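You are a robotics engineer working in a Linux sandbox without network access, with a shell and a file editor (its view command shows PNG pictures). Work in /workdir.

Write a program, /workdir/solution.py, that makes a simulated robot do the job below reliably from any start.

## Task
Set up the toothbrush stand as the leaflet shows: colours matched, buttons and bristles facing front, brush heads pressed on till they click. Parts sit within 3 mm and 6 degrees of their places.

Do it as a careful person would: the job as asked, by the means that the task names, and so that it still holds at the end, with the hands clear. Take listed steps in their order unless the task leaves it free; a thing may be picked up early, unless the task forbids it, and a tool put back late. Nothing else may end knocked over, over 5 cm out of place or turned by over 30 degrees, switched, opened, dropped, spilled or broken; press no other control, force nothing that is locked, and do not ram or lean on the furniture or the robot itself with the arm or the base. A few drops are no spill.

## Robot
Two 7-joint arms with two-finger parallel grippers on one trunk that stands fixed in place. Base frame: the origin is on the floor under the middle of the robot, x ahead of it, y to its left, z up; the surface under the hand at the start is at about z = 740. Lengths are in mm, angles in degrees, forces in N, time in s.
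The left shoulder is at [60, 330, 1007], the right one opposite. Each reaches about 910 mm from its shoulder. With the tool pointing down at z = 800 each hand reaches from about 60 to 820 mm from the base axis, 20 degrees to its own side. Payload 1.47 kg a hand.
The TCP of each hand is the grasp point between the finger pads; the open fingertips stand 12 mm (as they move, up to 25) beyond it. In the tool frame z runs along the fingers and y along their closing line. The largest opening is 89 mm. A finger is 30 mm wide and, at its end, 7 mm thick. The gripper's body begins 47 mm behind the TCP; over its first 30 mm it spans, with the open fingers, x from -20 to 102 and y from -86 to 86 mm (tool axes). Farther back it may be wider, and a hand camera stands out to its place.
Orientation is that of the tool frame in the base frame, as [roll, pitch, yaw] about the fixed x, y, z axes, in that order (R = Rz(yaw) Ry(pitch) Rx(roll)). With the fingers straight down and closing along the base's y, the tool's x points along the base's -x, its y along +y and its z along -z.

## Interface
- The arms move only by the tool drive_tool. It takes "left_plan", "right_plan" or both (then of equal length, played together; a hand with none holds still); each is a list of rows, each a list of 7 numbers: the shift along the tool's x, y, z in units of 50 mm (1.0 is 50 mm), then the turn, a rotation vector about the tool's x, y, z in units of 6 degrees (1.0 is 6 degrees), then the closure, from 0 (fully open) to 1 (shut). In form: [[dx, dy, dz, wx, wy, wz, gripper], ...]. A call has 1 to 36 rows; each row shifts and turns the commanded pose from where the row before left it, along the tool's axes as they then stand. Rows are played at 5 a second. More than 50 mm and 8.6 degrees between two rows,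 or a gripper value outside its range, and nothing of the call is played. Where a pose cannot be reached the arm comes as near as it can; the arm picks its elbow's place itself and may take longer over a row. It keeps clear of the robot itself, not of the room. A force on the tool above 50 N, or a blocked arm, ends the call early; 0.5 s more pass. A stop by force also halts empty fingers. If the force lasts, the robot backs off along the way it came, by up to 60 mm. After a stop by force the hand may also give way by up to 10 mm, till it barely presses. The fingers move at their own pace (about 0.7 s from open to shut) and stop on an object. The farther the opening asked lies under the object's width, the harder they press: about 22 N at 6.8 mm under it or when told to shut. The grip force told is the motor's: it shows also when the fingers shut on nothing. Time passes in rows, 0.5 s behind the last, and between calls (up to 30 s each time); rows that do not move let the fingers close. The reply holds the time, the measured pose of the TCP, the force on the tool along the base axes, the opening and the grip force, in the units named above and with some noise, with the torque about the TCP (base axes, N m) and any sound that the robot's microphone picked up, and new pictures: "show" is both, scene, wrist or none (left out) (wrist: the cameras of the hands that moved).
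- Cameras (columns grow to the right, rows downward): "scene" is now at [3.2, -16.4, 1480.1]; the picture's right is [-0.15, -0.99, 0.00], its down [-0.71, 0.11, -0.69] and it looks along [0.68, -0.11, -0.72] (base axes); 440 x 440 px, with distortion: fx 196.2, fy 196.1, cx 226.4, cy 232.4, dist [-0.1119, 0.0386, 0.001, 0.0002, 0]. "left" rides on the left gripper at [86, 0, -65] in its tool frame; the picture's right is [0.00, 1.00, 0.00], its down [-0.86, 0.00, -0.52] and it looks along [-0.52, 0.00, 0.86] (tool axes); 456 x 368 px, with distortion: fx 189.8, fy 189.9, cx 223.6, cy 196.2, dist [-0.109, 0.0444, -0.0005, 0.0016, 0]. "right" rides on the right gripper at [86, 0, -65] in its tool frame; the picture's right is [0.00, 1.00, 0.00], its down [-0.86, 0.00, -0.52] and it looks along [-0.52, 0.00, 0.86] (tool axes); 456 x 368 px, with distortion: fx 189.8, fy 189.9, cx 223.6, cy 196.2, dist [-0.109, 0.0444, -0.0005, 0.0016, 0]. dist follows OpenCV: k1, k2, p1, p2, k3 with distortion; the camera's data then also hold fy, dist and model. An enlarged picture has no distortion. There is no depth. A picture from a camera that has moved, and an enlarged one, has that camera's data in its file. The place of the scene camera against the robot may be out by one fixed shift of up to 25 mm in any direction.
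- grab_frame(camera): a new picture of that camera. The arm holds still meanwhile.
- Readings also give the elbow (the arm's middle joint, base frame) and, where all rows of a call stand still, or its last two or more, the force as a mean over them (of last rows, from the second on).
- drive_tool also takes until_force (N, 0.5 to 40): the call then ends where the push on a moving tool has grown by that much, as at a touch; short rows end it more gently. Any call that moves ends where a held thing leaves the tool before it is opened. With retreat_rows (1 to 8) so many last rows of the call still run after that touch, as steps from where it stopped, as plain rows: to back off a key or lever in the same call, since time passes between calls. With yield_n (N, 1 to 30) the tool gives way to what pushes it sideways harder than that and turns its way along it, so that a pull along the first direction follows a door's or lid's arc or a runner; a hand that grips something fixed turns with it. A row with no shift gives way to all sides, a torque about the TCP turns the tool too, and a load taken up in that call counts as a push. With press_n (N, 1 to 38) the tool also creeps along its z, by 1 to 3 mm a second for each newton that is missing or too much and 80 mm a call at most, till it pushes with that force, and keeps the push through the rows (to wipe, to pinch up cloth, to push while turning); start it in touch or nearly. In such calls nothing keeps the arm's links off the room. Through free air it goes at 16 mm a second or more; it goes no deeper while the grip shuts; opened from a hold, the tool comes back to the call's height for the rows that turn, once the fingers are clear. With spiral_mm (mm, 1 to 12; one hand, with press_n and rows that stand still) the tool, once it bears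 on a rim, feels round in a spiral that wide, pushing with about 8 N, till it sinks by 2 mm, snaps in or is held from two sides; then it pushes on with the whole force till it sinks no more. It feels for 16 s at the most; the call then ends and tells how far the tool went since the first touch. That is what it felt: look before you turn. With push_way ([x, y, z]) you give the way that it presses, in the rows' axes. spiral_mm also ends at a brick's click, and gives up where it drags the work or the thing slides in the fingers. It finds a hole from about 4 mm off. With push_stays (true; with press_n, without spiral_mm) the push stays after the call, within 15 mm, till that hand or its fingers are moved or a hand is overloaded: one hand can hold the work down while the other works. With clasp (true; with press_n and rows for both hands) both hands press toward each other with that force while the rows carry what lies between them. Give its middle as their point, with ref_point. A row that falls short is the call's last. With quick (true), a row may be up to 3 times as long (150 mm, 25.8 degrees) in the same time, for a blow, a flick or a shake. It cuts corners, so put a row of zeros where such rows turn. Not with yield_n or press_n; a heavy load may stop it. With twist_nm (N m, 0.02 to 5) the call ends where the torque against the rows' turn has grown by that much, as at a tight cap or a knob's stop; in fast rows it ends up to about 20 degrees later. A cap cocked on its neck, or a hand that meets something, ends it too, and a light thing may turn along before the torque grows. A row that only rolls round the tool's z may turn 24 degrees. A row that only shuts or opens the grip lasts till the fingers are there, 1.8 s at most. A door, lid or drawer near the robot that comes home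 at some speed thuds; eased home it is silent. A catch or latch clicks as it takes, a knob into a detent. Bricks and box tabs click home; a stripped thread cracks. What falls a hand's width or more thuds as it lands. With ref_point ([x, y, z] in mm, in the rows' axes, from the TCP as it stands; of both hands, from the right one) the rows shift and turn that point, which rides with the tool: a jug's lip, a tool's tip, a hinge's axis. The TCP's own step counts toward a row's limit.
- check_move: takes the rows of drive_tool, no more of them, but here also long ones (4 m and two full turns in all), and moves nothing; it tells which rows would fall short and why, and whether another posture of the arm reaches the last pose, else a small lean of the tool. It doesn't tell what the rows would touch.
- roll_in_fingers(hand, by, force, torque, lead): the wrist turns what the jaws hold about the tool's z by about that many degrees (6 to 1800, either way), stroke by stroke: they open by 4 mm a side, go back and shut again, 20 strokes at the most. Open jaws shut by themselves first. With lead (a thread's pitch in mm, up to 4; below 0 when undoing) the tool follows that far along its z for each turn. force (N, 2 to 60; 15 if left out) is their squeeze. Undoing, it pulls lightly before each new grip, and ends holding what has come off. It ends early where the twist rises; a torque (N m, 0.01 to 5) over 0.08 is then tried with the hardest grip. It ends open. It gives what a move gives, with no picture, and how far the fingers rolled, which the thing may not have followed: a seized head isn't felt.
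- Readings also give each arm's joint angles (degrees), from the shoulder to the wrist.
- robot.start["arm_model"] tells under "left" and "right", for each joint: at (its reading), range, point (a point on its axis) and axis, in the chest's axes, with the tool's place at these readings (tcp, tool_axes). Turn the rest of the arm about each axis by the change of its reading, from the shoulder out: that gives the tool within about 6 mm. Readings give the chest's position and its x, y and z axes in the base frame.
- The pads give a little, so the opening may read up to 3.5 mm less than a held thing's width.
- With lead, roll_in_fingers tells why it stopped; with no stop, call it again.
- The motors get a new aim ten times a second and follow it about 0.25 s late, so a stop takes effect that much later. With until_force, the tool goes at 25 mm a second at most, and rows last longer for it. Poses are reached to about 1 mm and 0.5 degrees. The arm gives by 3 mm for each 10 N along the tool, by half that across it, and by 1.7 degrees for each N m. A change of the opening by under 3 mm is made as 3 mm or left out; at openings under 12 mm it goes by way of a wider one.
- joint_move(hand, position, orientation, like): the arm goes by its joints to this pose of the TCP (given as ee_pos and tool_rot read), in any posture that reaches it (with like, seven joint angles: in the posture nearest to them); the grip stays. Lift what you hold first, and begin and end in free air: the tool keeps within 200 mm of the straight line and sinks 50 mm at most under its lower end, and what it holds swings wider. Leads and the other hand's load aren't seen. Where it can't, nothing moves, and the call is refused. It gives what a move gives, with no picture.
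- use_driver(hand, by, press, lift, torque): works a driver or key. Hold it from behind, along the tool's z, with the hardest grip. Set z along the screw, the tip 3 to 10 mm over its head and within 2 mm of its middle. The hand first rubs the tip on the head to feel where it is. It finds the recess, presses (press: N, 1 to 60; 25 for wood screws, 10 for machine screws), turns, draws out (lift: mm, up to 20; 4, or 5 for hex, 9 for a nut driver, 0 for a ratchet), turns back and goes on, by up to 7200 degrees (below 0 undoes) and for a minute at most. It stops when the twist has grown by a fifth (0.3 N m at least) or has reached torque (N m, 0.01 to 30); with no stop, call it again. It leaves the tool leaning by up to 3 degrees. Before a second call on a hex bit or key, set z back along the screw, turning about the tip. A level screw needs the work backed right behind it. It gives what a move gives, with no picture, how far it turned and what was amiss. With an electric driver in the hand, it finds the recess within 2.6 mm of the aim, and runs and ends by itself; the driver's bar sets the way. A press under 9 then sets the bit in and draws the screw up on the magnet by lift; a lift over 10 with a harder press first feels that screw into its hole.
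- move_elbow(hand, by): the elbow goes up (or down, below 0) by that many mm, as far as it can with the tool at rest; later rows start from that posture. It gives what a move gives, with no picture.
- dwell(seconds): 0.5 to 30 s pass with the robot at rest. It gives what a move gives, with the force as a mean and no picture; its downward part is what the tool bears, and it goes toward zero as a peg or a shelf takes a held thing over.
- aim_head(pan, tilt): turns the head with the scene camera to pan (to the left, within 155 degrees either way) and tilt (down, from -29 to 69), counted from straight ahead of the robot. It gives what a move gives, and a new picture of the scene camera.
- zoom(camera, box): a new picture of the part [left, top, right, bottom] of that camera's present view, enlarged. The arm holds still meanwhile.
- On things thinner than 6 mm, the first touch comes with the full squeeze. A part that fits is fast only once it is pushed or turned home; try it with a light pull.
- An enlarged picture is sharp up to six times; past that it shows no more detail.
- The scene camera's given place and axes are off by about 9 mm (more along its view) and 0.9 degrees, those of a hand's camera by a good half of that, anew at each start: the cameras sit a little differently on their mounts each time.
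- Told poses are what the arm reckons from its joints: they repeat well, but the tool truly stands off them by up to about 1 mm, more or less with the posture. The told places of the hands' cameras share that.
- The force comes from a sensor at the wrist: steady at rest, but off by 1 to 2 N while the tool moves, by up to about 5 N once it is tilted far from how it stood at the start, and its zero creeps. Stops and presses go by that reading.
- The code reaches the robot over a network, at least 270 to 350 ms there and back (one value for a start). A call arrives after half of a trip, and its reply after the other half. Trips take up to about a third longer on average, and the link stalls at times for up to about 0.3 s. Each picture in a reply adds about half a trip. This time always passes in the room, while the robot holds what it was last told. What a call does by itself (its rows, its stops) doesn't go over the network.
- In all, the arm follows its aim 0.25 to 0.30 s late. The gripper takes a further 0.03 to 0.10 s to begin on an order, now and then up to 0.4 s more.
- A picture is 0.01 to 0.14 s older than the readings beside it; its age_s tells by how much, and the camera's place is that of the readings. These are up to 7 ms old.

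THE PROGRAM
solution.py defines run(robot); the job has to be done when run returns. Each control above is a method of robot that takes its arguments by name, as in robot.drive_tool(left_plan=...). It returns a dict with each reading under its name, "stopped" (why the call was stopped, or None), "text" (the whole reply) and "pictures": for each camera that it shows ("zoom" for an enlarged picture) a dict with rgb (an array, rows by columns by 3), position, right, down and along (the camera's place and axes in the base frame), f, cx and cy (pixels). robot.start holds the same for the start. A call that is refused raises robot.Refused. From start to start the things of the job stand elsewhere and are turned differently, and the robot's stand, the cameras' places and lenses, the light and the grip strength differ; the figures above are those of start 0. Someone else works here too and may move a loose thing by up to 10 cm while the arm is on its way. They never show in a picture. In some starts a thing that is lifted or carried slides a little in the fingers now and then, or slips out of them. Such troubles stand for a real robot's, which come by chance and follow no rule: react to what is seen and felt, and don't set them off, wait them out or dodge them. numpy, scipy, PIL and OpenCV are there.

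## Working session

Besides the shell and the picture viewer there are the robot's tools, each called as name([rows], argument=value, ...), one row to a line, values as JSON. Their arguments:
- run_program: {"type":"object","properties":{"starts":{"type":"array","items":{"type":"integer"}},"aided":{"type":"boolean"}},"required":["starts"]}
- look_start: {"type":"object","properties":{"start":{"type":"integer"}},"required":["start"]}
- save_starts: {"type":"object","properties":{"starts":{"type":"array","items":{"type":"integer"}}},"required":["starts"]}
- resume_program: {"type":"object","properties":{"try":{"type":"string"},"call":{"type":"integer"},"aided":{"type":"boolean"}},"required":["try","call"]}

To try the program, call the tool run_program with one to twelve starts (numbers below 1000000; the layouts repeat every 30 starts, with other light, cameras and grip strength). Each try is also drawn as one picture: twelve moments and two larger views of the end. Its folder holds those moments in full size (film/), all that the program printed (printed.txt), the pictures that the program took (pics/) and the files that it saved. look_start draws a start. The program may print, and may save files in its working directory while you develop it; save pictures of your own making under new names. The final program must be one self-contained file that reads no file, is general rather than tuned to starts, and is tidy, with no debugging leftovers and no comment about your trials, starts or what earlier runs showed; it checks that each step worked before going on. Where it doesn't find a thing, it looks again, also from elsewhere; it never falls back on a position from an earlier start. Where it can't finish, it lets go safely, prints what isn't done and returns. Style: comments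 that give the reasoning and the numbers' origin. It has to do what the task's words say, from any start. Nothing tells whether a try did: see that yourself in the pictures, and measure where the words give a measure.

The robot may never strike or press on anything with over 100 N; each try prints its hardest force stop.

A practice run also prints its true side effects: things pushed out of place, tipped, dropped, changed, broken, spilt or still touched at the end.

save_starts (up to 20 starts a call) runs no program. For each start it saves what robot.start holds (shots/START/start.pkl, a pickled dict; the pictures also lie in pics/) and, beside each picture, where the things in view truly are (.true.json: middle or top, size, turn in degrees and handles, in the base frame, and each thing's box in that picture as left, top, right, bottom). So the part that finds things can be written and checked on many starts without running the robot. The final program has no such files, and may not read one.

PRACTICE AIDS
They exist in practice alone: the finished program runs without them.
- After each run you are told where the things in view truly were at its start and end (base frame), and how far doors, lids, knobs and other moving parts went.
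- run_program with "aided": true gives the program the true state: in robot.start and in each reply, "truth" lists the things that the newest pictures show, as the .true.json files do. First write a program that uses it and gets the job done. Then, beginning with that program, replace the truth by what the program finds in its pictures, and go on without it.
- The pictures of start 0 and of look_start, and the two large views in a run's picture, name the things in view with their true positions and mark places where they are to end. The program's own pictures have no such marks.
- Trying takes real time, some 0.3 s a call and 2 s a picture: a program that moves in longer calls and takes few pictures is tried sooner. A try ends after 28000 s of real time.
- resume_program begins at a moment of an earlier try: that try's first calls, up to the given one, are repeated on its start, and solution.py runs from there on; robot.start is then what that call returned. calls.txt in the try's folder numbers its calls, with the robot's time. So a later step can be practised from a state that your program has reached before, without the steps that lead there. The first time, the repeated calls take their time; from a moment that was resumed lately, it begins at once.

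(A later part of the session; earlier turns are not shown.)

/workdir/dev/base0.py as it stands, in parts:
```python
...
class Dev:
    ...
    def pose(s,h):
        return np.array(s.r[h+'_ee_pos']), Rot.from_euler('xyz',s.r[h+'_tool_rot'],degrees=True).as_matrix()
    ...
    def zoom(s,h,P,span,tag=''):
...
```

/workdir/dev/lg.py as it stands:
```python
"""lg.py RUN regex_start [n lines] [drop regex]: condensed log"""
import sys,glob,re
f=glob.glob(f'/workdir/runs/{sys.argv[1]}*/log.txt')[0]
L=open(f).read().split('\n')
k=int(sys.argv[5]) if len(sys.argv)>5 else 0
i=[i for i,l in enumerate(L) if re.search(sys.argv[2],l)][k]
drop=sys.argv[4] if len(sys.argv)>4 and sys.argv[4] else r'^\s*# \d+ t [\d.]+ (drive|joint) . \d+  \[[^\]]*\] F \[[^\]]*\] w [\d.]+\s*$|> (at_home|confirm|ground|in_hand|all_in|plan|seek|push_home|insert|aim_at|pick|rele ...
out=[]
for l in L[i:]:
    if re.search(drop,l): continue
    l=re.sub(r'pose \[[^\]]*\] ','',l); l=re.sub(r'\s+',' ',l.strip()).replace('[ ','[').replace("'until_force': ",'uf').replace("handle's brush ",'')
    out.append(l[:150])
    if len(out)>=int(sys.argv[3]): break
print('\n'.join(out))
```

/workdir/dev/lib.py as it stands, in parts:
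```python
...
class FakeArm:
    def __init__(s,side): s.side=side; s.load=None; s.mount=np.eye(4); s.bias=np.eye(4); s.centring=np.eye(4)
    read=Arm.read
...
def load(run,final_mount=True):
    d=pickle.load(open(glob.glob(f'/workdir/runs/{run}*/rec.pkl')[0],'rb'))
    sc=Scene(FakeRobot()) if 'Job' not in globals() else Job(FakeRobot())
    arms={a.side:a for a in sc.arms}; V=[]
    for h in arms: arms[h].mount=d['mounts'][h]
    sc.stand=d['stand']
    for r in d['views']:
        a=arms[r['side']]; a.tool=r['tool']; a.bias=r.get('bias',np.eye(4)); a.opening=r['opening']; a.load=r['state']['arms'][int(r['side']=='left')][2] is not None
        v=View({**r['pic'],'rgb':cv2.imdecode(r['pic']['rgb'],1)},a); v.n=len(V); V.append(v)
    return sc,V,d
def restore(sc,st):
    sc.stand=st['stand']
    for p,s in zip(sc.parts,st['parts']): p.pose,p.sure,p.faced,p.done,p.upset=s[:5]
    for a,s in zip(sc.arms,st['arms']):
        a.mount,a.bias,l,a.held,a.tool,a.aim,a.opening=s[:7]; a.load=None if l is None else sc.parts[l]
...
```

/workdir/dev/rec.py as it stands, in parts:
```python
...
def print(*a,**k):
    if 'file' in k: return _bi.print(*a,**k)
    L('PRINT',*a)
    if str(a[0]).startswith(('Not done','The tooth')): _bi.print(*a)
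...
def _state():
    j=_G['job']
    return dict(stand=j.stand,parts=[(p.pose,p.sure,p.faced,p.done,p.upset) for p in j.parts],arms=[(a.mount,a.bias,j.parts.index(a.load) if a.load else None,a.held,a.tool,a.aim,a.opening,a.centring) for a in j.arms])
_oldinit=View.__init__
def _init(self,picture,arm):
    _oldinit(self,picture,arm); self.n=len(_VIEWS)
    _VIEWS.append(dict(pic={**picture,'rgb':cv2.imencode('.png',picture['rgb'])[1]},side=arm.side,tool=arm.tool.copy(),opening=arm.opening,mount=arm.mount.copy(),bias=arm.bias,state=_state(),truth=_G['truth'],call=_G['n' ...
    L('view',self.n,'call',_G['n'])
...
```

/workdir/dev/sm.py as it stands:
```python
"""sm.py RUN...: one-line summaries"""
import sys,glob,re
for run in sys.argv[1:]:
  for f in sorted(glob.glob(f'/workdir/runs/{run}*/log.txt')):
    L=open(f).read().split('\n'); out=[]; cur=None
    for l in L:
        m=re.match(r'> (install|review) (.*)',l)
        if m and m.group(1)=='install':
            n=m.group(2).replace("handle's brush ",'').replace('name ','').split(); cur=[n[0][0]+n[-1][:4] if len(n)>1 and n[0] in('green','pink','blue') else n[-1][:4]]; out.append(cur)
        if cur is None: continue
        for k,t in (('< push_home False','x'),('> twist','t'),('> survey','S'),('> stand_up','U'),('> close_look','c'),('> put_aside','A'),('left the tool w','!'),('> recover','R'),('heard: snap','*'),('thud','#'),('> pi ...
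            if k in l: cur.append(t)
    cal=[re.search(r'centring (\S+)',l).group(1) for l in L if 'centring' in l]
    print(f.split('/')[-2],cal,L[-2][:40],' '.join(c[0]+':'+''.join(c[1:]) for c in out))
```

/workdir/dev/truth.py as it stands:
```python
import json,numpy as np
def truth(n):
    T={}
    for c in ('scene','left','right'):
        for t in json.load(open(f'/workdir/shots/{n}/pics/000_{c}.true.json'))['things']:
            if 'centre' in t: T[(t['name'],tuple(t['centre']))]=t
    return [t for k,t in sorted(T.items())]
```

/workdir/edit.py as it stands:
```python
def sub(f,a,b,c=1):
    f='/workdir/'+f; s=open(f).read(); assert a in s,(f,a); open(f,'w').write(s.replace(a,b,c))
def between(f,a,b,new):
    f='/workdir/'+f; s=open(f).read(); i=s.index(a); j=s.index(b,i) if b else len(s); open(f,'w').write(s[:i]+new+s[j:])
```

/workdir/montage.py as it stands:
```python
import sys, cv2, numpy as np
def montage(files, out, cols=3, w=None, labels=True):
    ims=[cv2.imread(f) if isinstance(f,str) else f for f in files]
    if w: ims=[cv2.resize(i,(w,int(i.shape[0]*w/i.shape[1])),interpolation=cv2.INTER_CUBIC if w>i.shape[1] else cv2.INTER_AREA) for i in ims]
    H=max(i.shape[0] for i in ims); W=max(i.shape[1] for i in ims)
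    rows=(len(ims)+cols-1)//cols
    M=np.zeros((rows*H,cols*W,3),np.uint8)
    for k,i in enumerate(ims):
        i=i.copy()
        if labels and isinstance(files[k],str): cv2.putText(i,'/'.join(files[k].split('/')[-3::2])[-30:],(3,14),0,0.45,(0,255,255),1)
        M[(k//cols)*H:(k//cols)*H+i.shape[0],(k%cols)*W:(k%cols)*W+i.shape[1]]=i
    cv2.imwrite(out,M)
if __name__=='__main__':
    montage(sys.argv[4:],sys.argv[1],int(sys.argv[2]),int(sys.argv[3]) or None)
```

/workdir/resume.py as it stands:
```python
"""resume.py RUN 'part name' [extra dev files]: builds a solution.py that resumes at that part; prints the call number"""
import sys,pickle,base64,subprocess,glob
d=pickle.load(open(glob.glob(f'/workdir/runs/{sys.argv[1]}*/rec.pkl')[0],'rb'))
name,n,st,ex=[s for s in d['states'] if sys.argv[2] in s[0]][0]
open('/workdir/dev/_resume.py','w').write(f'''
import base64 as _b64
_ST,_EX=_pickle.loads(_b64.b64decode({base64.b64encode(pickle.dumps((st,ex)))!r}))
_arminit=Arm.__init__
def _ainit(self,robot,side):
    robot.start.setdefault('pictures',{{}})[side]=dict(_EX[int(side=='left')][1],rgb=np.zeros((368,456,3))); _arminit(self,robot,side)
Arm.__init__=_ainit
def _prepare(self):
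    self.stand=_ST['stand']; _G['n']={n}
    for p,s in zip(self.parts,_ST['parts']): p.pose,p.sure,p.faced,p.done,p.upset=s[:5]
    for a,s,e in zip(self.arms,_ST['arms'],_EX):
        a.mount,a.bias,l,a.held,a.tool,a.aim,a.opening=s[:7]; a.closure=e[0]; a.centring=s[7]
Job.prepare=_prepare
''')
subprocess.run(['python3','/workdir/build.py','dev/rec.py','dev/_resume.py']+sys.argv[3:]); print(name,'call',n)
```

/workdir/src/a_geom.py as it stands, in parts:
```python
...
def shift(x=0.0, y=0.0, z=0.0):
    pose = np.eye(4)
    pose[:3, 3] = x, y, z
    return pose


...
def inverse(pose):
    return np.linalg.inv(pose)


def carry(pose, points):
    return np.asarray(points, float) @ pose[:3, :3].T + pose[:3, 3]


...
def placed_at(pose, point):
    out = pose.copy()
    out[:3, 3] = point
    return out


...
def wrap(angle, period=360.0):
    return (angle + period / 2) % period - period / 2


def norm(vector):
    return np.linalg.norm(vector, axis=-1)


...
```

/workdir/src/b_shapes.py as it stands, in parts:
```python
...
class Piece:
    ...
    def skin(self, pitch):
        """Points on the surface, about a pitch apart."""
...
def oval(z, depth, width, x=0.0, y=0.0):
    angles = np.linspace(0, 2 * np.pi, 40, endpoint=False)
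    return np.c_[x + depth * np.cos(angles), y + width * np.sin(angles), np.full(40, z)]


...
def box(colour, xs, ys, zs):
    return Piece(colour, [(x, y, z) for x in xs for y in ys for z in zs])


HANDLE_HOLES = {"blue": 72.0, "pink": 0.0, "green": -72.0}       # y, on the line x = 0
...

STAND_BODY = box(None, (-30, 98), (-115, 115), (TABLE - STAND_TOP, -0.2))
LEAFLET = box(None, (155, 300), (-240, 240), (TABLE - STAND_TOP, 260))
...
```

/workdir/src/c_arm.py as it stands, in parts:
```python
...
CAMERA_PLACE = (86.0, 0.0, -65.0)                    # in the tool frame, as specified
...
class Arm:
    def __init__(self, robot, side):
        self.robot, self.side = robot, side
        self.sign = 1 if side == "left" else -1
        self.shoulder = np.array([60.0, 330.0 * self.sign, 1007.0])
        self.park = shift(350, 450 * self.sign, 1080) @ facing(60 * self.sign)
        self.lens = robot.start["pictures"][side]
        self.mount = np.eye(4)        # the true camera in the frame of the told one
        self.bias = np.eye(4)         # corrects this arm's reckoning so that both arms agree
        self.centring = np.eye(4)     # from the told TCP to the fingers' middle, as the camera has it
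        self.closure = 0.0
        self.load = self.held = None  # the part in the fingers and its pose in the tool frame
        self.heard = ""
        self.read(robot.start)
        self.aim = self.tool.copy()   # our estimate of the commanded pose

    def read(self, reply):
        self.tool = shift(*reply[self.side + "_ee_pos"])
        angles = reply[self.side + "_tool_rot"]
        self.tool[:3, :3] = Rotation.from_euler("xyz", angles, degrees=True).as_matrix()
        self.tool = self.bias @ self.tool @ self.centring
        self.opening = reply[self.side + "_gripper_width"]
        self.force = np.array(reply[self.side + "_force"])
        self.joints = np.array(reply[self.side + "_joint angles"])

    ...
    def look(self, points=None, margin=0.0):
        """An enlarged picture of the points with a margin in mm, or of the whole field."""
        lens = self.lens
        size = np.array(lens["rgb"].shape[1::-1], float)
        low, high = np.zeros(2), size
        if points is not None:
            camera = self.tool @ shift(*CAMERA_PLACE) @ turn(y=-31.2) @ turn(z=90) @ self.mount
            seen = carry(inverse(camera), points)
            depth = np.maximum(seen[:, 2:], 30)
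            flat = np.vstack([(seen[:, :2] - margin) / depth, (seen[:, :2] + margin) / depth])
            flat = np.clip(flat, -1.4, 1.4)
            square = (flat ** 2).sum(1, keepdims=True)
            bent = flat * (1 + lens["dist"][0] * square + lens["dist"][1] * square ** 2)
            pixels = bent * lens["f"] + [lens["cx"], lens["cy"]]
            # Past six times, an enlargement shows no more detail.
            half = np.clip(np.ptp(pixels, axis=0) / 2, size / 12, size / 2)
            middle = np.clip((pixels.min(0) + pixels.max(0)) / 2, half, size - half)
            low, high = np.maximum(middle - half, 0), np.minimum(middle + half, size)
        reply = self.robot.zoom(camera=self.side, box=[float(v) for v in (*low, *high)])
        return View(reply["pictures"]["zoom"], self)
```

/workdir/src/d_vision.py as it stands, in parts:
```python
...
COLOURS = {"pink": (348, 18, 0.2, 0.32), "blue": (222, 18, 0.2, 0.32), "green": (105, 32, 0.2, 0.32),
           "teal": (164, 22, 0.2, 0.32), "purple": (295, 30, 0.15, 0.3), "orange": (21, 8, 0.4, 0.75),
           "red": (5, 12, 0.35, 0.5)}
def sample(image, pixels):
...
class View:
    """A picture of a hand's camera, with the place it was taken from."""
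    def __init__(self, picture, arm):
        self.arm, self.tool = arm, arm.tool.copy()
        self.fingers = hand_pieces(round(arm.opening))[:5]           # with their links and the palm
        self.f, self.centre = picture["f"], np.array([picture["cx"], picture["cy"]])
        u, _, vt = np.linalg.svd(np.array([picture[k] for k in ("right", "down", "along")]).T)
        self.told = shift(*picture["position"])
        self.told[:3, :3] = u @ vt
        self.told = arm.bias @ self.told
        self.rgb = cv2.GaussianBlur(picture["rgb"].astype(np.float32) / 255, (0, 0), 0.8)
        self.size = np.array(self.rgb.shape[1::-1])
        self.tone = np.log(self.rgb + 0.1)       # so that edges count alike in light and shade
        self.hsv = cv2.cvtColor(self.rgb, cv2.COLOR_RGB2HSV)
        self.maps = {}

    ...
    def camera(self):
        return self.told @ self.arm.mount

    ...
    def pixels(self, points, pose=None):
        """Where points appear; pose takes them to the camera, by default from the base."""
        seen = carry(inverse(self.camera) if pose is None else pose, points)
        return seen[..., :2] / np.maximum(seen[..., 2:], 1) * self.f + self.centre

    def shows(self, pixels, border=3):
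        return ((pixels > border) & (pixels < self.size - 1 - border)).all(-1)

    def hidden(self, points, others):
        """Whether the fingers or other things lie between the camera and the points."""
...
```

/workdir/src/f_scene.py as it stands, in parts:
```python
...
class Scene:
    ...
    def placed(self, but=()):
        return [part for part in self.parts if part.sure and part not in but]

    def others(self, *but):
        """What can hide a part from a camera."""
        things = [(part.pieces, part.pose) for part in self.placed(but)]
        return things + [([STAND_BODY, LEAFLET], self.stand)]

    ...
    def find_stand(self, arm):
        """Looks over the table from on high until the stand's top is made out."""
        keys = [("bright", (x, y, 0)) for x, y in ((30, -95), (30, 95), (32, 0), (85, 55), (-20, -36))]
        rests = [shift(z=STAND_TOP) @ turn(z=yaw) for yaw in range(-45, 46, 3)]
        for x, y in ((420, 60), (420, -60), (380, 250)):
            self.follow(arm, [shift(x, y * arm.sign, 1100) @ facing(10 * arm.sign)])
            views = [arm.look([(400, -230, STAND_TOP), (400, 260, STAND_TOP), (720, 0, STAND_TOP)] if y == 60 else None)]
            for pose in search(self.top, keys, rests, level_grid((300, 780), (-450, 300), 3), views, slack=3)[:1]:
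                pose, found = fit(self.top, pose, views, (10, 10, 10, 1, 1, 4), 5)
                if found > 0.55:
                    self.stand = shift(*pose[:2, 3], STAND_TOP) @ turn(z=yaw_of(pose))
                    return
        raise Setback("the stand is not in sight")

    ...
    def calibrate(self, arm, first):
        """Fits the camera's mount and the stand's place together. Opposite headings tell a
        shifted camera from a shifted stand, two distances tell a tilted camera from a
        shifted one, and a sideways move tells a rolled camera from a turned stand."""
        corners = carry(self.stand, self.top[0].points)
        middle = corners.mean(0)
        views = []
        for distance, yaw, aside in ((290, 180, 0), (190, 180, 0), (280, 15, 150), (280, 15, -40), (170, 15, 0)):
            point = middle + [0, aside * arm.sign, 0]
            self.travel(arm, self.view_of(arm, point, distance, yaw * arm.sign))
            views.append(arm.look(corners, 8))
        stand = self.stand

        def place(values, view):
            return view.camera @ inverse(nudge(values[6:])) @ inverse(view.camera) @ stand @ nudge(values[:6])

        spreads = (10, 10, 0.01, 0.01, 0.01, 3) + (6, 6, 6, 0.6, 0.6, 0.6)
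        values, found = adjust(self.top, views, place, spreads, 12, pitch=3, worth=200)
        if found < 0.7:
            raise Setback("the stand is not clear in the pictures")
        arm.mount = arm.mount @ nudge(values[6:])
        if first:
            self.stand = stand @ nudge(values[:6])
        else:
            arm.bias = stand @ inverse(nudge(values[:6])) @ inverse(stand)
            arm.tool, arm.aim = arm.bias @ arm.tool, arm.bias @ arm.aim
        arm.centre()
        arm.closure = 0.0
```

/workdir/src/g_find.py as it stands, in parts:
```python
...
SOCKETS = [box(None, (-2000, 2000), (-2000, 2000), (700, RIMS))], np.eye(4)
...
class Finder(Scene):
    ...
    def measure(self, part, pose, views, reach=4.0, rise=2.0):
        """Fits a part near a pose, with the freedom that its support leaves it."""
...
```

```bash
cd /workdir/dev; python3 - <<'E'
from lib import *
import colorsys
def hsv(c):
    h,s,v=colorsys.rgb_to_hsv(*c); return '%3.0f/%.2f/%.2f'%(h*360,s,v)
for run in ('015_start3','018_start0','018_start1','018_start2','018_start4'):
  try: sc,V,d=load(run)
  except Exception as e: print(run,e); continue
  for side in('left','right'):
    vs=[v for v in V[:18] if v.arm.side==side and v.n>0][:5]
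    pts=np.array([(x,y,0) for x,y in ((30,-95),(30,95),(32,0),(85,55),(-20,-36),(-20,36),(30,36),(30,-25))])
    st=d['views'][17]['state']['stand']
    w=np.median(np.vstack([sample(v.rgb,v.pixels(carry(st,pts))) for v in vs]),0)
    out=f'{run} {side} white {w} '
    for c,y in HANDLE_HOLES.items():
        p=oval(0,17.1,17.1,y=y); col=np.median(np.vstack([sample(v.rgb,v.pixels(carry(st,p))) for v in vs]),0)
        out+=f' {c} {hsv(col)} -> {hsv(col/w*w.mean())}'
    print(out)
    print('     per view',[np.median(sample(v.rgb,v.pixels(carry(st,pts))),0) for v in vs])
E
python3 lg.py 018_start1 'did not stay' 1; grep -n "did not stay" -B14 ../runs/018_start1/log.txt | cut -c1-200 | head -60
```

```text
015_start3 left white [0.94 0.91 0.82]  blue 218/0.40/0.77 -> 221/0.47/0.84 pink 352/0.41/0.89 -> 341/0.39/0.84 green 101/0.43/0.58 -> 111/0.37/0.57
     per view [array([0.9 , 0.84, 0.73], dtype=float32), array([0.93, 0.9 , 0.84], dtype=float32), array([0.96, 0.91, 0.82], dtype=float32), array([0.93, 0.89, 0.8 ], dtype=float32), array([1.  , 1.  , 0.94], dtype=float32)]
015_start3 right white [0.88 0.87 0.82]  blue 219/0.24/0.81 -> 222/0.29/0.84 pink 343/0.28/0.85 -> 331/0.28/0.83 green 107/0.30/0.68 -> 117/0.25/0.67
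     per view [array([0.92, 0.92, 0.88], dtype=float32), array([0.82, 0.82, 0.77], dtype=float32), array([0.83, 0.82, 0.77], dtype=float32), array([0.87, 0.86, 0.8 ], dtype=float32), array([1.  , 0.99, 0.94], dtype=float32)]
018_start0 left white [0.9  0.79 0.74]  blue 225/0.37/0.57 -> 220/0.48/0.62 pink 349/0.46/0.90 -> 338/0.39/0.81 green 100/0.39/0.60 -> 119/0.35/0.61
     per view [array([0.95, 0.85, 0.76], dtype=float32), array([0.87, 0.79, 0.71], dtype=float32), array([0.93, 0.85, 0.76], dtype=float32), array([0.83, 0.76, 0.74], dtype=float32), array([0.83, 0.72, 0.63], dtype=float32)]
018_start0 right white [0.91 0.85 0.78]  blue 290/0.02/0.78 -> 222/0.15/0.85 pink   2/0.26/0.91 -> 341/0.20/0.85 green  56/0.20/0.79 ->  86/0.12/0.77
     per view [array([0.94, 0.88, 0.79], dtype=float32), array([0.88, 0.85, 0.79], dtype=float32), array([0.86, 0.8 , 0.75], dtype=float32), array([1.  , 0.95, 0.87], dtype=float32), array([0.83, 0.78, 0.75], dtype=float32)]
018_start1 left white [0.81 0.72 0.62]  blue 221/0.34/0.50 -> 222/0.49/0.58 pink 357/0.48/0.79 -> 341/0.42/0.70 green  90/0.45/0.56 -> 112/0.36/0.56
     per view [array([0.8 , 0.7 , 0.59], dtype=float32), array([0.76, 0.68, 0.59], dtype=float32), array([0.84, 0.78, 0.7 ], dtype=float32), array([0.77, 0.69, 0.58], dtype=float32), array([0.84, 0.76, 0.63], dtype=float32)]
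018_start1 right white [0.9  0.82 0.76]  blue 236/0.09/0.75 -> 221/0.23/0.82 pink 358/0.27/0.88 -> 337/0.21/0.81 green  66/0.20/0.70 -> 109/0.13/0.70
     per view [array([0.93, 0.85, 0.78], dtype=float32), array([0.88, 0.81, 0.74], dtype=float32), array([0.85, 0.78, 0.73], dtype=float32), array([0.95, 0.87, 0.81], dtype=float32), array([0.88, 0.81, 0.75], dtype=float32)]
018_start2 left white [0.96 0.88 0.78]  blue 218/0.42/0.63 -> 219/0.53/0.71 pink 352/0.46/0.94 -> 338/0.41/0.85 green  96/0.42/0.68 -> 116/0.34/0.68
     per view [array([0.93, 0.84, 0.71], dtype=float32), array([0.92, 0.82, 0.69], dtype=float32), array([0.99, 0.94, 0.85], dtype=float32), array([0.94, 0.87, 0.78], dtype=float32), array([0.97, 0.89, 0.8 ], dtype=float32)]
018_start2 right white [0.84 0.87 0.82]  blue 219/0.26/0.81 -> 225/0.28/0.82 pink 345/0.27/0.84 -> 338/0.29/0.84 green 103/0.20/0.70 -> 105/0.16/0.68
     per view [array([0.94, 0.93, 0.87], dtype=float32), array([0.81, 0.83, 0.8 ], dtype=float32), array([0.8 , 0.81, 0.8 ], dtype=float32), array([0.93, 0.92, 0.9 ], dtype=float32), array([0.84, 0.84, 0.82], dtype=float32)]
018_start4 left white [0.84 0.77 0.69]  blue 219/0.45/0.58 -> 220/0.55/0.65 pink 350/0.47/0.84 -> 337/0.43/0.76 green  97/0.42/0.61 -> 115/0.35/0.61
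     per view [array([0.85, 0.77, 0.67], dtype=float32), array([0.76, 0.7 , 0.65], dtype=float32), array([0.92, 0.87, 0.81], dtype=float32), array([0.81, 0.74, 0.67], dtype=float32), array([0.86, 0.79, 0.69], dtype=float32)]
018_start4 right white [0.92 0.88 0.85]  blue 223/0.37/0.75 -> 222/0.42/0.78 pink 344/0.43/0.91 -> 339/0.40/0.87 green 114/0.29/0.59 -> 125/0.29/0.59
     per view [array([0.99, 0.99, 0.93], dtype=float32), array([0.99, 0.97, 0.94], dtype=float32), array([0.87, 0.83, 0.81], dtype=float32), array([0.93, 0.88, 0.84], dtype=float32), array([0.82, 0.77, 0.75], dtype=float32)]
< release RAISED Setback('it did not stay')
788-    < aim_at_seat [476.58  38.56 878.2  -45.51 174.13  -0.16]  
789-    # 375 t 679.9 drive l 1  [477.3  37.  904.5] F [-0.1 -0.5  0.3] w 26.0  
790-    # 376 t 681.1 drive l 1  [477.4  36.9 900.6] F [-0.4 -0.1  0. ] w 26.0  
791-    # 377 t 682.3 drive l 1  [477.5  36.9 898.3] F [-0.1 -0.2  0.2] w 26.0  
792-    > push_home left blue handle
793-      # 378 t 688.1 drive l 23 {'until_force': 4.0} [477.6  36.6 878.1] F [-0.2  0.1  1.2] w 26.0 stopped in row 23  
794-    < push_home True  
795-  > release left
796-    # 379 t 689.6 drive l 2  [477.7  36.6 878.1] F [-0.1  0.   1.1] w 40.0  
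797-    # 380 t 691.8 drive l 6  [477.8  37.3 959.3] F [-0.1 -0.1  0.7] w 40.0  
798-    view 69 call 381
799-    > confirm blue handle
800-      fit [-0.1   0.33  0.44 -0.16 -0.07 -0.76] 0.57
801-    < confirm False pose [476.7   38.16 762.9    0.04   0.13  -0.69] yaw -0.7 mine-true [-2.57  0.11 -0.1 ] dyaw -0.7 tilt 0 
802:  < release RAISED Setback('it did not stay')
```

```bash
cd /workdir && python3 - <<'E'
from edit import *
sub('src/c_arm.py','''        self.closure = 0.0
        self.load''','''        self.offset = np.zeros(3)     # from the told TCP to where the camera's told place puts it
        self.white = np.array([1.08, 1.0, 0.92])     # how the camera renders white; at first a usual cast
        self.closure = 0.0
        self.load''')
sub('src/c_arm.py','''        self.tool = self.bias @ self.tool @ self.centring''','''        self.tool = shift(*self.offset) @ self.bias @ self.tool @ self.centring''')
sub('src/c_arm.py','''        reply = self.robot.zoom(camera=self.side, box=[float(v) for v in (*low, *high)])
        return View(reply["pictures"]["zoom"], self)''','''        picture = self.robot.zoom(camera=self.side, box=[float(v) for v in (*low, *high)])["pictures"]["zoom"]
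        # The told TCP and the camera's told place disagree by up to 2 mm. All that is seen hangs
        # on the camera, so the TCP is moved to suit it. Part of a miss is the arm's settling.
        miss = carry(self.bias, picture["position"]) - carry(self.tool @ inverse(self.centring), CAMERA_PLACE)
        self.offset += miss / 2
        self.tool, self.aim = shift(*miss) @ self.tool, shift(*miss / 2) @ self.aim
        return View(picture, self)''')
sub('src/d_vision.py','''        self.rgb = cv2.GaussianBlur(picture["rgb"].astype(np.float32) / 255, (0, 0), 0.8)''','''        self.rgb = cv2.GaussianBlur((picture["rgb"] / arm.white / 255).astype(np.float32), (0, 0), 0.8)''')
sub('src/d_vision.py','''STAND''','''STAND''') if False else None
sub('src/b_shapes.py','''STAND_BODY = box(''','''PLAIN_SPOTS = [(30, -95, 0), (30, 95, 0), (32, 0, 0), (85, 55, 0), (-20, -36, 0)]       # white, on its top
STAND_BODY = box(''')
sub('src/f_scene.py','''[("bright", (x, y, 0)) for x, y in ((30, -95), (30, 95), (32, 0), (85, 55), (-20, -36))]''','''[("bright", spot) for spot in PLAIN_SPOTS]''')
sub('src/f_scene.py','''            views.append(arm.look(corners, 8))
''','''            views.append(arm.look(corners, 8))
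            white = np.median(sample(views[-1].rgb, views[-1].pixels(carry(self.stand, PLAIN_SPOTS))), axis=0)
            arm.white = arm.white * (white / white.mean()) ** (1 / len(views))       # a running mean
''')
sub('dev/lib.py','''s.centring=np.eye(4)''','''s.centring=np.eye(4); s.offset=np.zeros(3); s.white=np.array([1.08,1,.92])''')
sub('dev/lib.py','''    for r in d['views']:
        a=arms[r['side']];''','''    for h,a in arms.items():
        if 'white' in d['views'][0]: continue
        a.white=np.ones(3); ws=[]
        for r in [r for r in d['views'][1:18] if r['side']==h][:5]:
            a.tool=r['tool']; a.bias=d['views'][17]['state']['arms'][int(h=='left')][1]; a.opening=r['opening']
            v=View({**r['pic'],'rgb':cv2.imdecode(r['pic']['rgb'],1)},a)
            w=np.median(sample(v.rgb,v.pixels(carry(d['views'][17]['state']['stand'],PLAIN_SPOTS))),0); ws.append(w/w.mean())
        a.white=np.mean(ws,0) if ws else np.array([1.08,1,.92])
    for r in d['views']:
        a=arms[r['side']]; a.white=r.get('white',a.white)
        if 'white' not in r: r['tool']=placed_at(r['tool'],r['tool'][:3,3]+carry(r['bias'],r['pic']['position'])-carry(r['tool']@inverse(r['state']['arms'][int(r['side']=='left')][7]) if len(r['state']['arms'][0])>7 else r['tool'],CAMERA_PLACE))
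        a=arms[r['side']];''')
sub('dev/rec.py',"a.opening,a.centring)","a.opening,a.centring,a.offset.copy(),a.white.copy())")
sub('dev/rec.py',"bias=arm.bias,state","bias=arm.bias,white=arm.white.copy(),state")
sub('resume.py',"a.centring=s[7]","a.centring=s[7]; a.offset,a.white=s[8:10]")
E
cd dev; cat > col.py <<'E'
from lib import *
import collections
S=collections.defaultdict(list)
for run in sys.argv[1:]:
    sc,V,d=load(run)
    print(run,[a.white for a in sc.arms])
    for n,v in enumerate(V):
        if n<7 or n+1>=len(V) or n%2: continue
        restore(sc,d['views'][n+1]['state'])
        for a in sc.arms: a.mount=d['mounts'][a.side]
        for p in sc.placed():
            if not v.shows(v.pixels(carry(p.pose,[p.middle])),20).all(): continue
            if sc.measure(p,p.pose,[v],1.0)[1]<0.5: continue
            for piece in p.pieces:
                if piece.colour in (None,'any'): continue
                pts=piece.skin(3.0); w=carry(p.pose,pts)
                ok=v.shows(v.pixels(w))&~v.hidden(w,sc.others(p)+[(p.pieces,p.pose)]+[SOCKETS]*p.socketed)
                nrm=piece.faces[(pts@piece.faces[:,:3].T+piece.faces[:,3]).argmax(1),:3]@p.pose[:3,:3].T
                s=v.camera[:3,3]-w; ok&=(s*nrm).sum(1)>0.3*norm(s)
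                if ok.sum()>8:
                    h=sample(v.hsv,v.pixels(w[ok])); ref=COLOURS.get(piece.colour,(0,))[0]
                    S[piece.colour,type(p).__name__].append((ref+np.median(wrap(h[:,0]-ref)),np.median(h[:,1]),np.median(h[:,2]),np.percentile(h[:,1],20)))
        for name,pts in (('table',[(-100,y,-41) for y in range(-60,61,20)]),('stand',PLAIN_SPOTS)):
            w=carry(sc.stand,pts); ok=v.shows(v.pixels(w))&~v.hidden(w,sc.others())
            if ok.sum()>2:
                h=sample(v.hsv,v.pixels(w[ok])); S[name,run].append((*np.median(h,0),0))
        for p in sc.placed():
            if isinstance(p,(Beaker,Pan)) and not p.done and abs(p.pose[1,3])>200:
                w=carry(p.pose,oval(0,38,38) if isinstance(p,Beaker) else [(x,y,0) for x in(-8,68) for y in range(-90,91,10)]); ok=v.shows(v.pixels(w))&~v.hidden(w,sc.others())
                if ok.sum()>5:
                    h=sample(v.hsv,v.pixels(w[ok])); S['tray',run].append((*np.median(h,0),0))
for k,x in sorted(S.items()):
    x=np.array(x); print(k,len(x),*[np.percentile(x[:,i],[2,15,50,85,98]).round(2 if i else 0) for i in range(3)])
E
python3 col.py 018_start0 018_start1 018_start2 018_start4 015_start3
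```

```text
018_start0 [array([1.07, 1.01, 0.92], dtype=float32), array([1.1 , 0.99, 0.9 ], dtype=float32)]
018_start1 [array([1.09, 0.99, 0.91], dtype=float32), array([1.12, 1.01, 0.88], dtype=float32)]
018_start2 [array([1.01, 1.01, 0.98], dtype=float32), array([1.09, 1.01, 0.9 ], dtype=float32)]
018_start4 [array([1.04, 1.  , 0.96], dtype=float32), array([1.08, 1.  , 0.92], dtype=float32)]
015_start3 [array([1.03, 1.02, 0.96], dtype=float32), array([1.06, 1.02, 0.92], dtype=float32)]
('blue', 'Handle') 38 [217. 218. 220. 222. 226.] [0.39 0.46 0.52 0.58 0.64] [0.34 0.4  0.45 0.52 0.69]
('blue', 'Hood') 35 [218. 219. 221. 222. 225.] [0.25 0.44 0.51 0.6  0.71] [0.25 0.33 0.41 0.8  0.94]
('blue', 'Ring') 42 [216. 217. 220. 223. 225.] [0.36 0.43 0.51 0.59 0.6 ] [0.43 0.5  0.55 0.7  0.77]
('green', 'Handle') 29 [106. 114. 117. 121. 128.] [0.3  0.35 0.39 0.43 0.45] [0.29 0.33 0.38 0.43 0.63]
('green', 'Hood') 28 [105. 108. 122. 138. 146.] [0.29 0.32 0.42 0.47 0.49] [0.29 0.33 0.41 0.73 0.83]
('green', 'Ring') 36 [ 97. 112. 119. 127. 138.] [0.35 0.37 0.41 0.45 0.48] [0.31 0.39 0.48 0.6  0.7 ]
('orange', 'Beaker') 56 [19. 19. 21. 23. 28.] [0.49 0.64 0.71 0.82 0.86] [0.35 0.54 0.59 0.81 0.95]
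('pale', 'Head') 370 [-145. -130.   25.   34.   69.] [0.02 0.03 0.08 0.19 0.32] [0.36 0.44 0.56 0.67 0.81]
('pale', 'Tube') 139 [-125.  -18.   22.   30.   35.] [0.02 0.04 0.09 0.16 0.22] [0.46 0.54 0.64 0.69 0.78]
('pink', 'Handle') 38 [333. 336. 345. 350. 352.] [0.43 0.45 0.49 0.52 0.55] [0.38 0.47 0.56 0.61 0.7 ]
('pink', 'Hood') 41 [313. 335. 344. 349. 358.] [0.25 0.39 0.47 0.53 0.57] [0.35 0.42 0.55 0.85 0.93]
('pink', 'Ring') 31 [327. 334. 340. 344. 348.] [0.31 0.35 0.43 0.52 0.53] [0.49 0.59 0.64 0.77 0.89]
('purple', 'Timer') 128 [266. 272. 281. 296. 310.] [0.19 0.27 0.42 0.5  0.53] [0.27 0.35 0.45 0.55 0.64]
('red', 'Tube') 17 [-111.    3.    8.   15.   18.] [0.11 0.25 0.53 0.79 0.83] [0.23 0.27 0.35 0.47 0.56]
('stand', '015_start3') 11 [ 24.  31. 198. 231. 239.] [0.01 0.01 0.06 0.09 0.11] [0.65 0.78 0.84 0.96 1.  ]
('stand', '018_start0') 13 [ 24.  33.  37. 150. 230.] [0.02 0.03 0.06 0.11 0.14] [0.66 0.67 0.83 0.9  0.92]
('stand', '018_start1') 11 [ 31.  33.  65. 208. 218.] [0.01 0.02 0.07 0.19 0.32] [0.62 0.67 0.73 0.82 0.86]
('stand', '018_start2') 13 [ 27.  33.  45. 228. 301.] [0.02 0.04 0.06 0.13 0.21] [0.71 0.76 0.81 0.89 0.93]
('stand', '018_start4') 8 [ 21.  42. 142. 189. 223.] [0.01 0.01 0.04 0.05 0.05] [0.73 0.8  0.87 0.99 1.  ]
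('table', '015_start3') 26 [171. 174. 181. 193. 199.] [0.07 0.08 0.09 0.13 0.15] [0.39 0.43 0.49 0.57 0.63]
('table', '018_start0') 30 [157. 171. 187. 195. 206.] [0.06 0.07 0.09 0.12 0.36] [0.41 0.43 0.49 0.53 0.56]
('table', '018_start1') 5 [ 99. 147. 185. 190. 195.] [0.1  0.1  0.11 0.21 0.3 ] [0.07 0.28 0.45 0.53 0.58]
('table', '018_start2') 14 [156. 179. 189. 195. 197.] [0.08 0.08 0.1  0.12 0.15] [0.46 0.48 0.51 0.54 0.6 ]
('table', '018_start4') 4 [163. 169. 184. 195. 198.] [0.07 0.08 0.09 0.12 0.13] [0.54 0.55 0.58 0.62 0.64]
('teal', 'Pan') 52 [ 28. 167. 176. 184. 188.] [0.3  0.35 0.48 0.59 0.63] [0.18 0.3  0.49 0.6  0.7 ]
('tray', '015_start3') 5 [26. 26. 26. 26. 26.] [0.34 0.34 0.38 0.38 0.38] [0.43 0.44 0.45 0.48 0.49]
('tray', '018_start0') 9 [24. 24. 25. 26. 27.] [0.3  0.31 0.38 0.4  0.41] [0.36 0.39 0.44 0.48 0.5 ]
('tray', '018_start1') 18 [23. 25. 26. 28. 28.] [0.27 0.29 0.35 0.41 0.47] [0.2  0.29 0.42 0.46 0.53]
('tray', '018_start2') 4 [24. 25. 27. 28. 28.] [0.29 0.32 0.36 0.39 0.41] [0.39 0.44 0.52 0.54 0.54]
('tray', '018_start4') 7 [ 26.  26.  28.  43. 154.] [0.26 0.34 0.41 0.42 0.51] [0.42 0.44 0.53 0.53 0.54]
('white', 'Handle') 95 [-134.  -26.   29.   35.  152.] [0.03 0.06 0.13 0.22 0.43] [0.38 0.48 0.55 0.63 0.74]
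```

```bash
cd /workdir && python3 - <<'E'
from edit import *
between('src/d_vision.py','# Each colour','def sample','''# Each colour's hue, the half width of its hues, and the saturations between which it comes
# to count, once the stand is rendered white. The table's saturation stays under 0.2. The
# trays' is about 0.4, at a hue that the beaker shares.
COLOURS = {"pink": (342, 18, 0.18, 0.3), "blue": (221, 14, 0.2, 0.32), "green": (120, 24, 0.17, 0.28),
           "teal": (176, 15, 0.2, 0.32), "purple": (284, 26, 0.15, 0.28), "orange": (21, 8, 0.38, 0.68),
           "red": (6, 12, 0.35, 0.5), "tray": (26, 10, 0.16, 0.26)}


''')
E
cd dev; cat truth.py; python3 - <<'E'
from lib import *
for n in range(15):
    T=truth(n); T=T if isinstance(T,list) else list(T.values())
    o=[]
    for t in T:
        if 'centre' not in t: continue
        nm=t['name']
        k=[k for k in ('pan','tube','timer','beaker','handle','ring','head','hood') if k in nm]
        if k: o.append((k[0],'%s(%d,%d,%d)'%(k[0][:2],t['centre'][0],t['centre'][1],wrap(t['yaw']+90))))
    print(n,' '.join(x[1] for x in sorted(o)))
print([t for t in T if 'centre' not in t][:3])
E
```

```text
import json,numpy as np
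def truth(n):
    T={}
    for c in ('scene','left','right'):
        for t in json.load(open(f'/workdir/shots/{n}/pics/000_{c}.true.json'))['things']:
            if 'centre' in t: T[(t['name'],tuple(t['centre']))]=t
    return [t for k,t in sorted(T.items())]
0 be(635,-395,0) ha(673,342,31) ha(674,262,-24) ha(675,182,16) he(601,341,1) he(602,261,1) he(603,181,1) ho(509,267,-158) ho(535,339,1) ho(565,157,-169) pa(484,-325,0) ri(473,338,1) ri(474,258,1) ri(475,178,1) ti(575,-256,6) tu(637,-288,-54)
1 be(515,-391,7) ha(559,342,35) ha(565,262,-20) ha(572,183,20) he(487,336,5) he(493,256,5) he(500,177,5) ho(421,331,5) ho(438,278,-56) ho(460,172,141) pa(357,-338,7) ri(359,326,5) ri(366,246,5) ri(372,166,5) ti(465,-329,-79) tu(464,-236,153)
2 be(520,-395,-3) ha(575,178,14) ha(576,258,-26) ha(577,338,29) he(503,179,-1) he(504,259,-1) he(505,339,-1) ho(439,340,-1) ho(465,167,77) ho(471,224,166) pa(373,-317,-3) ri(375,181,-1) ri(376,261,-1) ri(377,341,-1) ti(449,-355,153) tu(477,-242,-41)
3 be(485,-245,0) ha(515,325,15) ha(515,405,-25) ha(515,485,30) he(443,325,0) he(443,405,0) he(443,485,0) ho(377,325,0) ho(377,485,0) ho(400,433,141) pa(334,-175,0) ri(315,325,0) ri(315,405,0) ri(315,485,0) ti(409,-195,-22) tu(485,-95,0)
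4 be(485,-395,0) ha(515,175,15) ha(515,255,-25) ha(515,335,30) he(443,175,0) he(443,255,0) he(443,335,0) ho(377,335,0) ho(396,144,35) ho(476,282,88) pa(334,-325,0) ri(315,175,0) ri(315,255,0) ri(315,335,0) ti(425,-297,-118) tu(485,-245,0)
5 be(558,-270,-174) ha(615,275,15) ha(615,355,-25) ha(615,435,30) he(543,275,0) he(543,355,0) he(543,435,0) ho(477,275,0) ho(477,435,0) ho(478,395,-157) pa(424,-234,7) ri(415,275,0) ri(415,355,0) ri(415,435,0) ti(503,-211,-172) tu(564,-137,7)
6 be(523,-283,107) ha(615,275,15) ha(615,355,-25) ha(615,435,30) he(543,275,0) he(543,355,0) he(543,435,0) ho(477,435,0) ho(491,274,-41) ho(540,399,-166) pa(430,-214,-6) ri(415,275,0) ri(415,355,0) ri(415,435,0) ti(524,-166,-173) tu(589,-152,-6)
7 be(534,-246,1) ha(565,325,15) ha(565,405,-25) ha(565,485,30) he(493,325,0) he(493,405,0) he(493,485,0) ho(427,485,0) ho(502,363,12) ho(524,293,147) pa(382,-178,1) ri(365,325,0) ri(365,405,0) ri(365,485,0) ti(533,-171,1) tu(532,-96,1)
8 be(449,-319,77) ha(565,225,15) ha(565,305,-25) ha(565,385,30) he(493,225,0) he(493,305,0) he(493,385,0) ho(427,225,0) ho(427,385,0) ho(500,265,76) pa(360,-272,-3) ri(365,225,0) ri(365,305,0) ri(365,385,0) ti(469,-236,-161) tu(537,-227,-118)
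9 be(478,-275,170) ha(565,225,15) ha(565,305,-25) ha(565,385,30) he(493,225,0) he(493,305,0) he(493,385,0) ho(427,385,0) ho(437,270,156) ho(447,204,-81) pa(384,-275,0) ri(365,225,0) ri(365,305,0) ri(365,385,0) ti(535,-270,0) tu(504,-201,74)
10 be(555,-435,3) ha(615,125,15) ha(615,205,-25) ha(615,285,30) he(543,125,0) he(543,205,0) he(543,285,0) ho(477,125,0) ho(477,285,0) ho(541,165,22) pa(400,-373,3) ri(415,125,0) ri(415,205,0) ri(415,285,0) ti(481,-366,120) tu(509,-284,-44)
11 be(401,-289,26) ha(515,275,15) ha(515,355,-25) ha(515,435,30) he(443,275,0) he(443,355,0) he(443,435,0) ho(359,371,132) ho(377,435,0) ho(400,268,149) pa(310,-218,-4) ri(315,275,0) ri(315,355,0) ri(315,435,0) ti(461,-224,-4) tu(412,-147,-27)
12 be(523,-344,-4) ha(565,225,15) ha(565,305,-25) ha(565,385,30) he(493,225,0) he(493,305,0) he(493,385,0) ho(394,338,-145) ho(427,385,0) ho(452,218,-64) pa(377,-264,-4) ri(365,225,0) ri(365,305,0) ri(365,385,0) ti(463,-285,102) tu(541,-237,167)
13 be(520,-274,2) ha(615,175,15) ha(615,255,-25) ha(615,335,30) he(543,175,0) he(543,255,0) he(543,335,0) ho(477,175,0) ho(477,335,0) ho(505,252,79) pa(434,-325,0) ri(415,175,0) ri(415,255,0) ri(415,335,0) ti(553,-393,36) tu(596,-292,-166)
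14 be(480,-287,-136) ha(565,275,15) ha(565,355,-25) ha(565,435,30) he(493,275,0) he(493,355,0) he(493,435,0) ho(427,275,0) ho(427,435,0) ho(430,328,-134) pa(364,-212,-6) ri(365,275,0) ri(365,355,0) ri(365,435,0) ti(475,-161,-94) tu(523,-149,-6)
[]
```

```bash
cd /workdir/dev; python3 sm.py 018; python3 lg.py 018_start4 'seek drip|seek.*True' 16 | cut -c1-200; echo; python3 lg.py 018_start4 'install drip' 40; echo; python3 lg.py 018_start1 'install drip' 40
```

```text
018_start0 ['1.96', '-0.63'] cpu 93.016112539 t 1885.8 pan:RSp tube:p time:pRSUpUp~cRSp beak:p ghand:p phand:p bhand:p gring:pxxxxxxxxxRAp pring:pxxx bring:pxxx ghead:pxxxx*t phead:p*t bhead:pxx*t ghood:SRpxxxxxxxxxRA~p phood:SRpxxxxxxxxxRA~pxxxxxxx bhood:pxxxxxxxxxRApxxxxxxxxxRApxxxxxx
018_start1 ['1.62', '-0.48'] cpu 54.10833485 t 720.0 pan:pRS~p~RA~S~R~R~pRSS~R~Rpxxxx tube:pxx time:~p beak:SRp ghand:~p phand:p bhand:pRSR
018_start2 ['1.02', '-1.11'] cpu 167.320234216 t 1377.8 pan:p tube:p time:~p beak:p ghand:p phand:p bhand:pRSptpt gring:pxxxxxxxxxRAp pring:p bring:p ghead:p*t phead:~p*t bhead:pt#RSURURURURURURUR ghood:pxxxxxxxx~ phood:pxxxxxxxx bhead:URURURURURURURUR bhead:URURURURURURURUR bhead:URURURURURURURUR bhead:URURURURURURURUR bhead:URURURURURURURURR~~
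018_start4 ['-0.01', '0.13'] cpu 45.317754908 t 383.6 pan:RRRRRRRR tube:p time:~p beak:p ghand:pRSSSSSS
< seek True yaw 29.8 mine-true [-0.24 -1.22 1.37] dyaw -0.2 tilt 0
< seek True yaw 95.6 mine-true [0.08 -1.08 0.17] dyaw 80.6 tilt 0
< seek True yaw -21.9 mine-true [-0.3 -0.51 1.03] dyaw 3.1 tilt 0
< seek False cpu 2.4
< seek False
< seek False
< seek True yaw -2.4 mine-true [0.58 -0.21 -0.24] dyaw -2.4 tilt 0 cpu 3.7
< seek True yaw 2.2 mine-true [0.94 -0.11 0.68] dyaw 2.2 tilt 0 cpu 3.6
< seek True yaw -2.3 mine-true [1.08 -0.36 0.93] dyaw -2.3 tilt 0 cpu 3.4
< seek True yaw 0.8 mine-true [0.95 -0.41 -0.46] dyaw 0.8 tilt 0
< seek True yaw 34.8 mine-true [0.63 -0.39 -0.53] dyaw -0.2 tilt 0
< seek True yaw 87.6 mine-true [1.1 -0.02 -0.23] dyaw -0.4 tilt 0
< seek False
< seek True yaw -0.0 mine-true [0.71 -0.45 -2.77] dyaw -0.0 tilt 0
< seek True yaw -0.0 mine-true [0.73 0.24 -2.12] dyaw -0.0 tilt 0
< seek True yaw -0.0 mine-true [0.47 -1.24 -3.72] dyaw -0.0 tilt 0

> install drip pan
< at_home False off seat [-21.79 -289.27 -8.32 -0.01 -0.01 -179.89] | off home [-21.79 -289.27 -8.32 -0.01 -0.01 -179.89]
> recover
< at_home False off seat [-21.79 -289.27 -8.32 -0.01 -0.01 -179.89] | off home [-21.79 -289.27 -8.32 -0.01 -0.01 -179.89]
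> recover
< at_home False off seat [-21.79 -289.27 -8.32 -0.01 -0.01 -179.89] | off home [-21.79 -289.27 -8.32 -0.01 -0.01 -179.89]
> recover
< at_home False off seat [-21.79 -289.27 -8.32 -0.01 -0.01 -179.89] | off home [-21.79 -289.27 -8.32 -0.01 -0.01 -179.89]
> recover
< at_home False off seat [-21.79 -289.27 -8.32 -0.01 -0.01 -179.89] | off home [-21.79 -289.27 -8.32 -0.01 -0.01 -179.89]
> recover
< at_home False off seat [-21.79 -289.27 -8.32 -0.01 -0.01 -179.89] | off home [-21.79 -289.27 -8.32 -0.01 -0.01 -179.89]
> recover
< at_home False off seat [-21.79 -289.27 -8.32 -0.01 -0.01 -179.89] | off home [-21.79 -289.27 -8.32 -0.01 -0.01 -179.89]
> recover
< at_home False off seat [-21.79 -289.27 -8.32 -0.01 -0.01 -179.89] | off home [-21.79 -289.27 -8.32 -0.01 -0.01 -179.89]
> recover
> install paste tube
< at_home False off seat [-4.85 -295.9 -17.94 -0. -0. -0.57] | off home [-4.85 -295.9 -17.94 -0. -0. -0.57]
view 19 call 83
view 20 call 86
fit [0.1 0.12 1.4 0. -0. 0.5 ] 0.92
< confirm True yaw -0.1 mine-true [0.95 -0.64 2.97] dyaw -0.1 tilt 0
# 88 t 165.0 drive r 13 {uf4} [486.4 -246.1 855. ] F [-0.2 0. -0.2] w 35.5
view 21 call 92
fit [-0.28 -0.02 1.04 0. 0.21 0.01] 0.62
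fit [-0.22 -0.32 5.07 -0.12 0.14 0.01] 0.60
fit [-0.18 -0.65 8.93 -0.25 0.1 0.01] 0.57
fit [-0.18 0.05 -2.23 0.01 0.12 0.02] 0.35
fit [0.01 -3.38 1.03 -2.09 0. 0.01] 0.43
fit [-0.33 11.04 1.1 6.62 0.2 0.03] 0.61
fit [0.2 -3.06 2.84 -1.89 -0.04 0.02] 0.36
fit [-0.31 7.83 4.14 4.6 0.19 0.02] 0.56
< in_hand None held [0.58 -0.26 110.06 -126.97 -127.28 -0.09] mine-true [0.56 -1.74 0.83] dyaw -0.1 tilt 1
fit [-0.08 0.16 -0.02 0. -0. -0. ] 0.90
# 96 t 181.1 drive r 23 {uf4.0} [490.7 50.6 876.8] F [-0.2 0.3 0.5] w 12.3 stopped in row 20
# 97 t 183.0 drive r 7 {uf4.0} [490.6 51. 876.8] F [-0.5 0.2 0.5] w 12.3 stopped in row 5
view 22 call 100
fit [0.13 0.14 -1.69 -0.01 0. -0.08] 0.81
< confirm True yaw -0.2 mine-true [0.76 -0.71 1.55] dyaw -0.2 tilt 0

> install drip pan
< at_home False off seat [-50.13 -298.41 -7.76 -0. 0. -173.37] | off home [-50.13 -298.41 -7.76 -0. 0. -173.37]
view 19 call 66
view 20 call 69
fit [0.82 2.55 3.5 0. -0. -0.64] 0.78
< confirm True yaw -174.1 mine-true [17.77 0.91 -1.96] dyaw 178.9 tilt 0
# 71 t 149.5 drive r 5 {uf4} [415.1 -333.7 770.8] F [0.1 -0.1 -0.1] w 32.0
> recover
> find drip pan
> survey -78.98 -299.23 0
view 21 call 78
view 22 call 81
view 23 call 84
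fit [0.21 -0.06 0.14 -0. 0. -0.2 ] 0.96
< confirm True yaw 152.8 mine-true [-2.22 0.39 1.9 ] dyaw -0.2 tilt 0
fit [-0.41 -0.11 0.52 0. -0.01 0. ] 0.80
< confirm True yaw -0.0 mine-true [-1.97 1.05 -0.61] dyaw 79.0 tilt 0
fit [-0.44 0.25 0.29 -0.01 -0.01 -0. ] 0.97
< confirm True yaw 0.0 mine-true [-2.77 1.61 -0.42] dyaw -7.0 tilt 0
< seek True yaw 6.6 mine-true [-2.58 0.74 -4.92] dyaw -0.4 tilt 0 cpu 2.7
< survey None cpu 3.1
< find None cpu 3.1
< at_home False off seat [-108.77 -305.42 -7.22 0. 0. 6.66] | off home [-108.77 -305.42 -7.22 0. 0. 6.66]
# 87 check: left hand would fall short: row 23 (row 23: the arm is stretched; short by 5.0 mm and 0.0 degrees; no clear posture reaches the last pose 
> straighten left
view 24 call 92
view 25 call 95
fit [2.53 0.38 3.15 0.01 0. 0.39] 0.64
< confirm True yaw 7.0 mine-true [-0.12 1.54 -1.77] dyaw -0.0 tilt 0
# 97 t 200.3 drive l 6 {uf4} [312.1 -344.7 772.1] F [-0.6 -0.2 0.6] w 32.4
# 99 check: left hand would fall short: row 3, 4, 5, 6, 7, 8, 9, 10 (row 3: joint 4 at its end (1 is at the shoulder); short by 39.0 mm and 1.0 degree
> straighten left
# 100 t 204.1 drive l 24 [312.7 -343.1 797.2] F [-0.6 -0.3 -0.3] w 18.0 left hand out of reach, approached as far as the arm can: row 2 (row 2: joint 
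< straighten RAISED Setback('the arm fell short')
> recover
> put_aside left
> set_down left
# 102 check: left hand would fall short: row 3, 4, 5, 6, 7, 8, 9, 10 (row 3: joint 4 at its end (1 is at the shoulder); short by 37.0 mm and 0.0 degre
> straighten left
# 103 t 207.4 drive l 24 [312.2 -342.2 797.6] F [-0.5 -0.4 -0.6] w 18.0 left hand out of reach, approached as far as the arm can: row 2 (row 2: joint 
```

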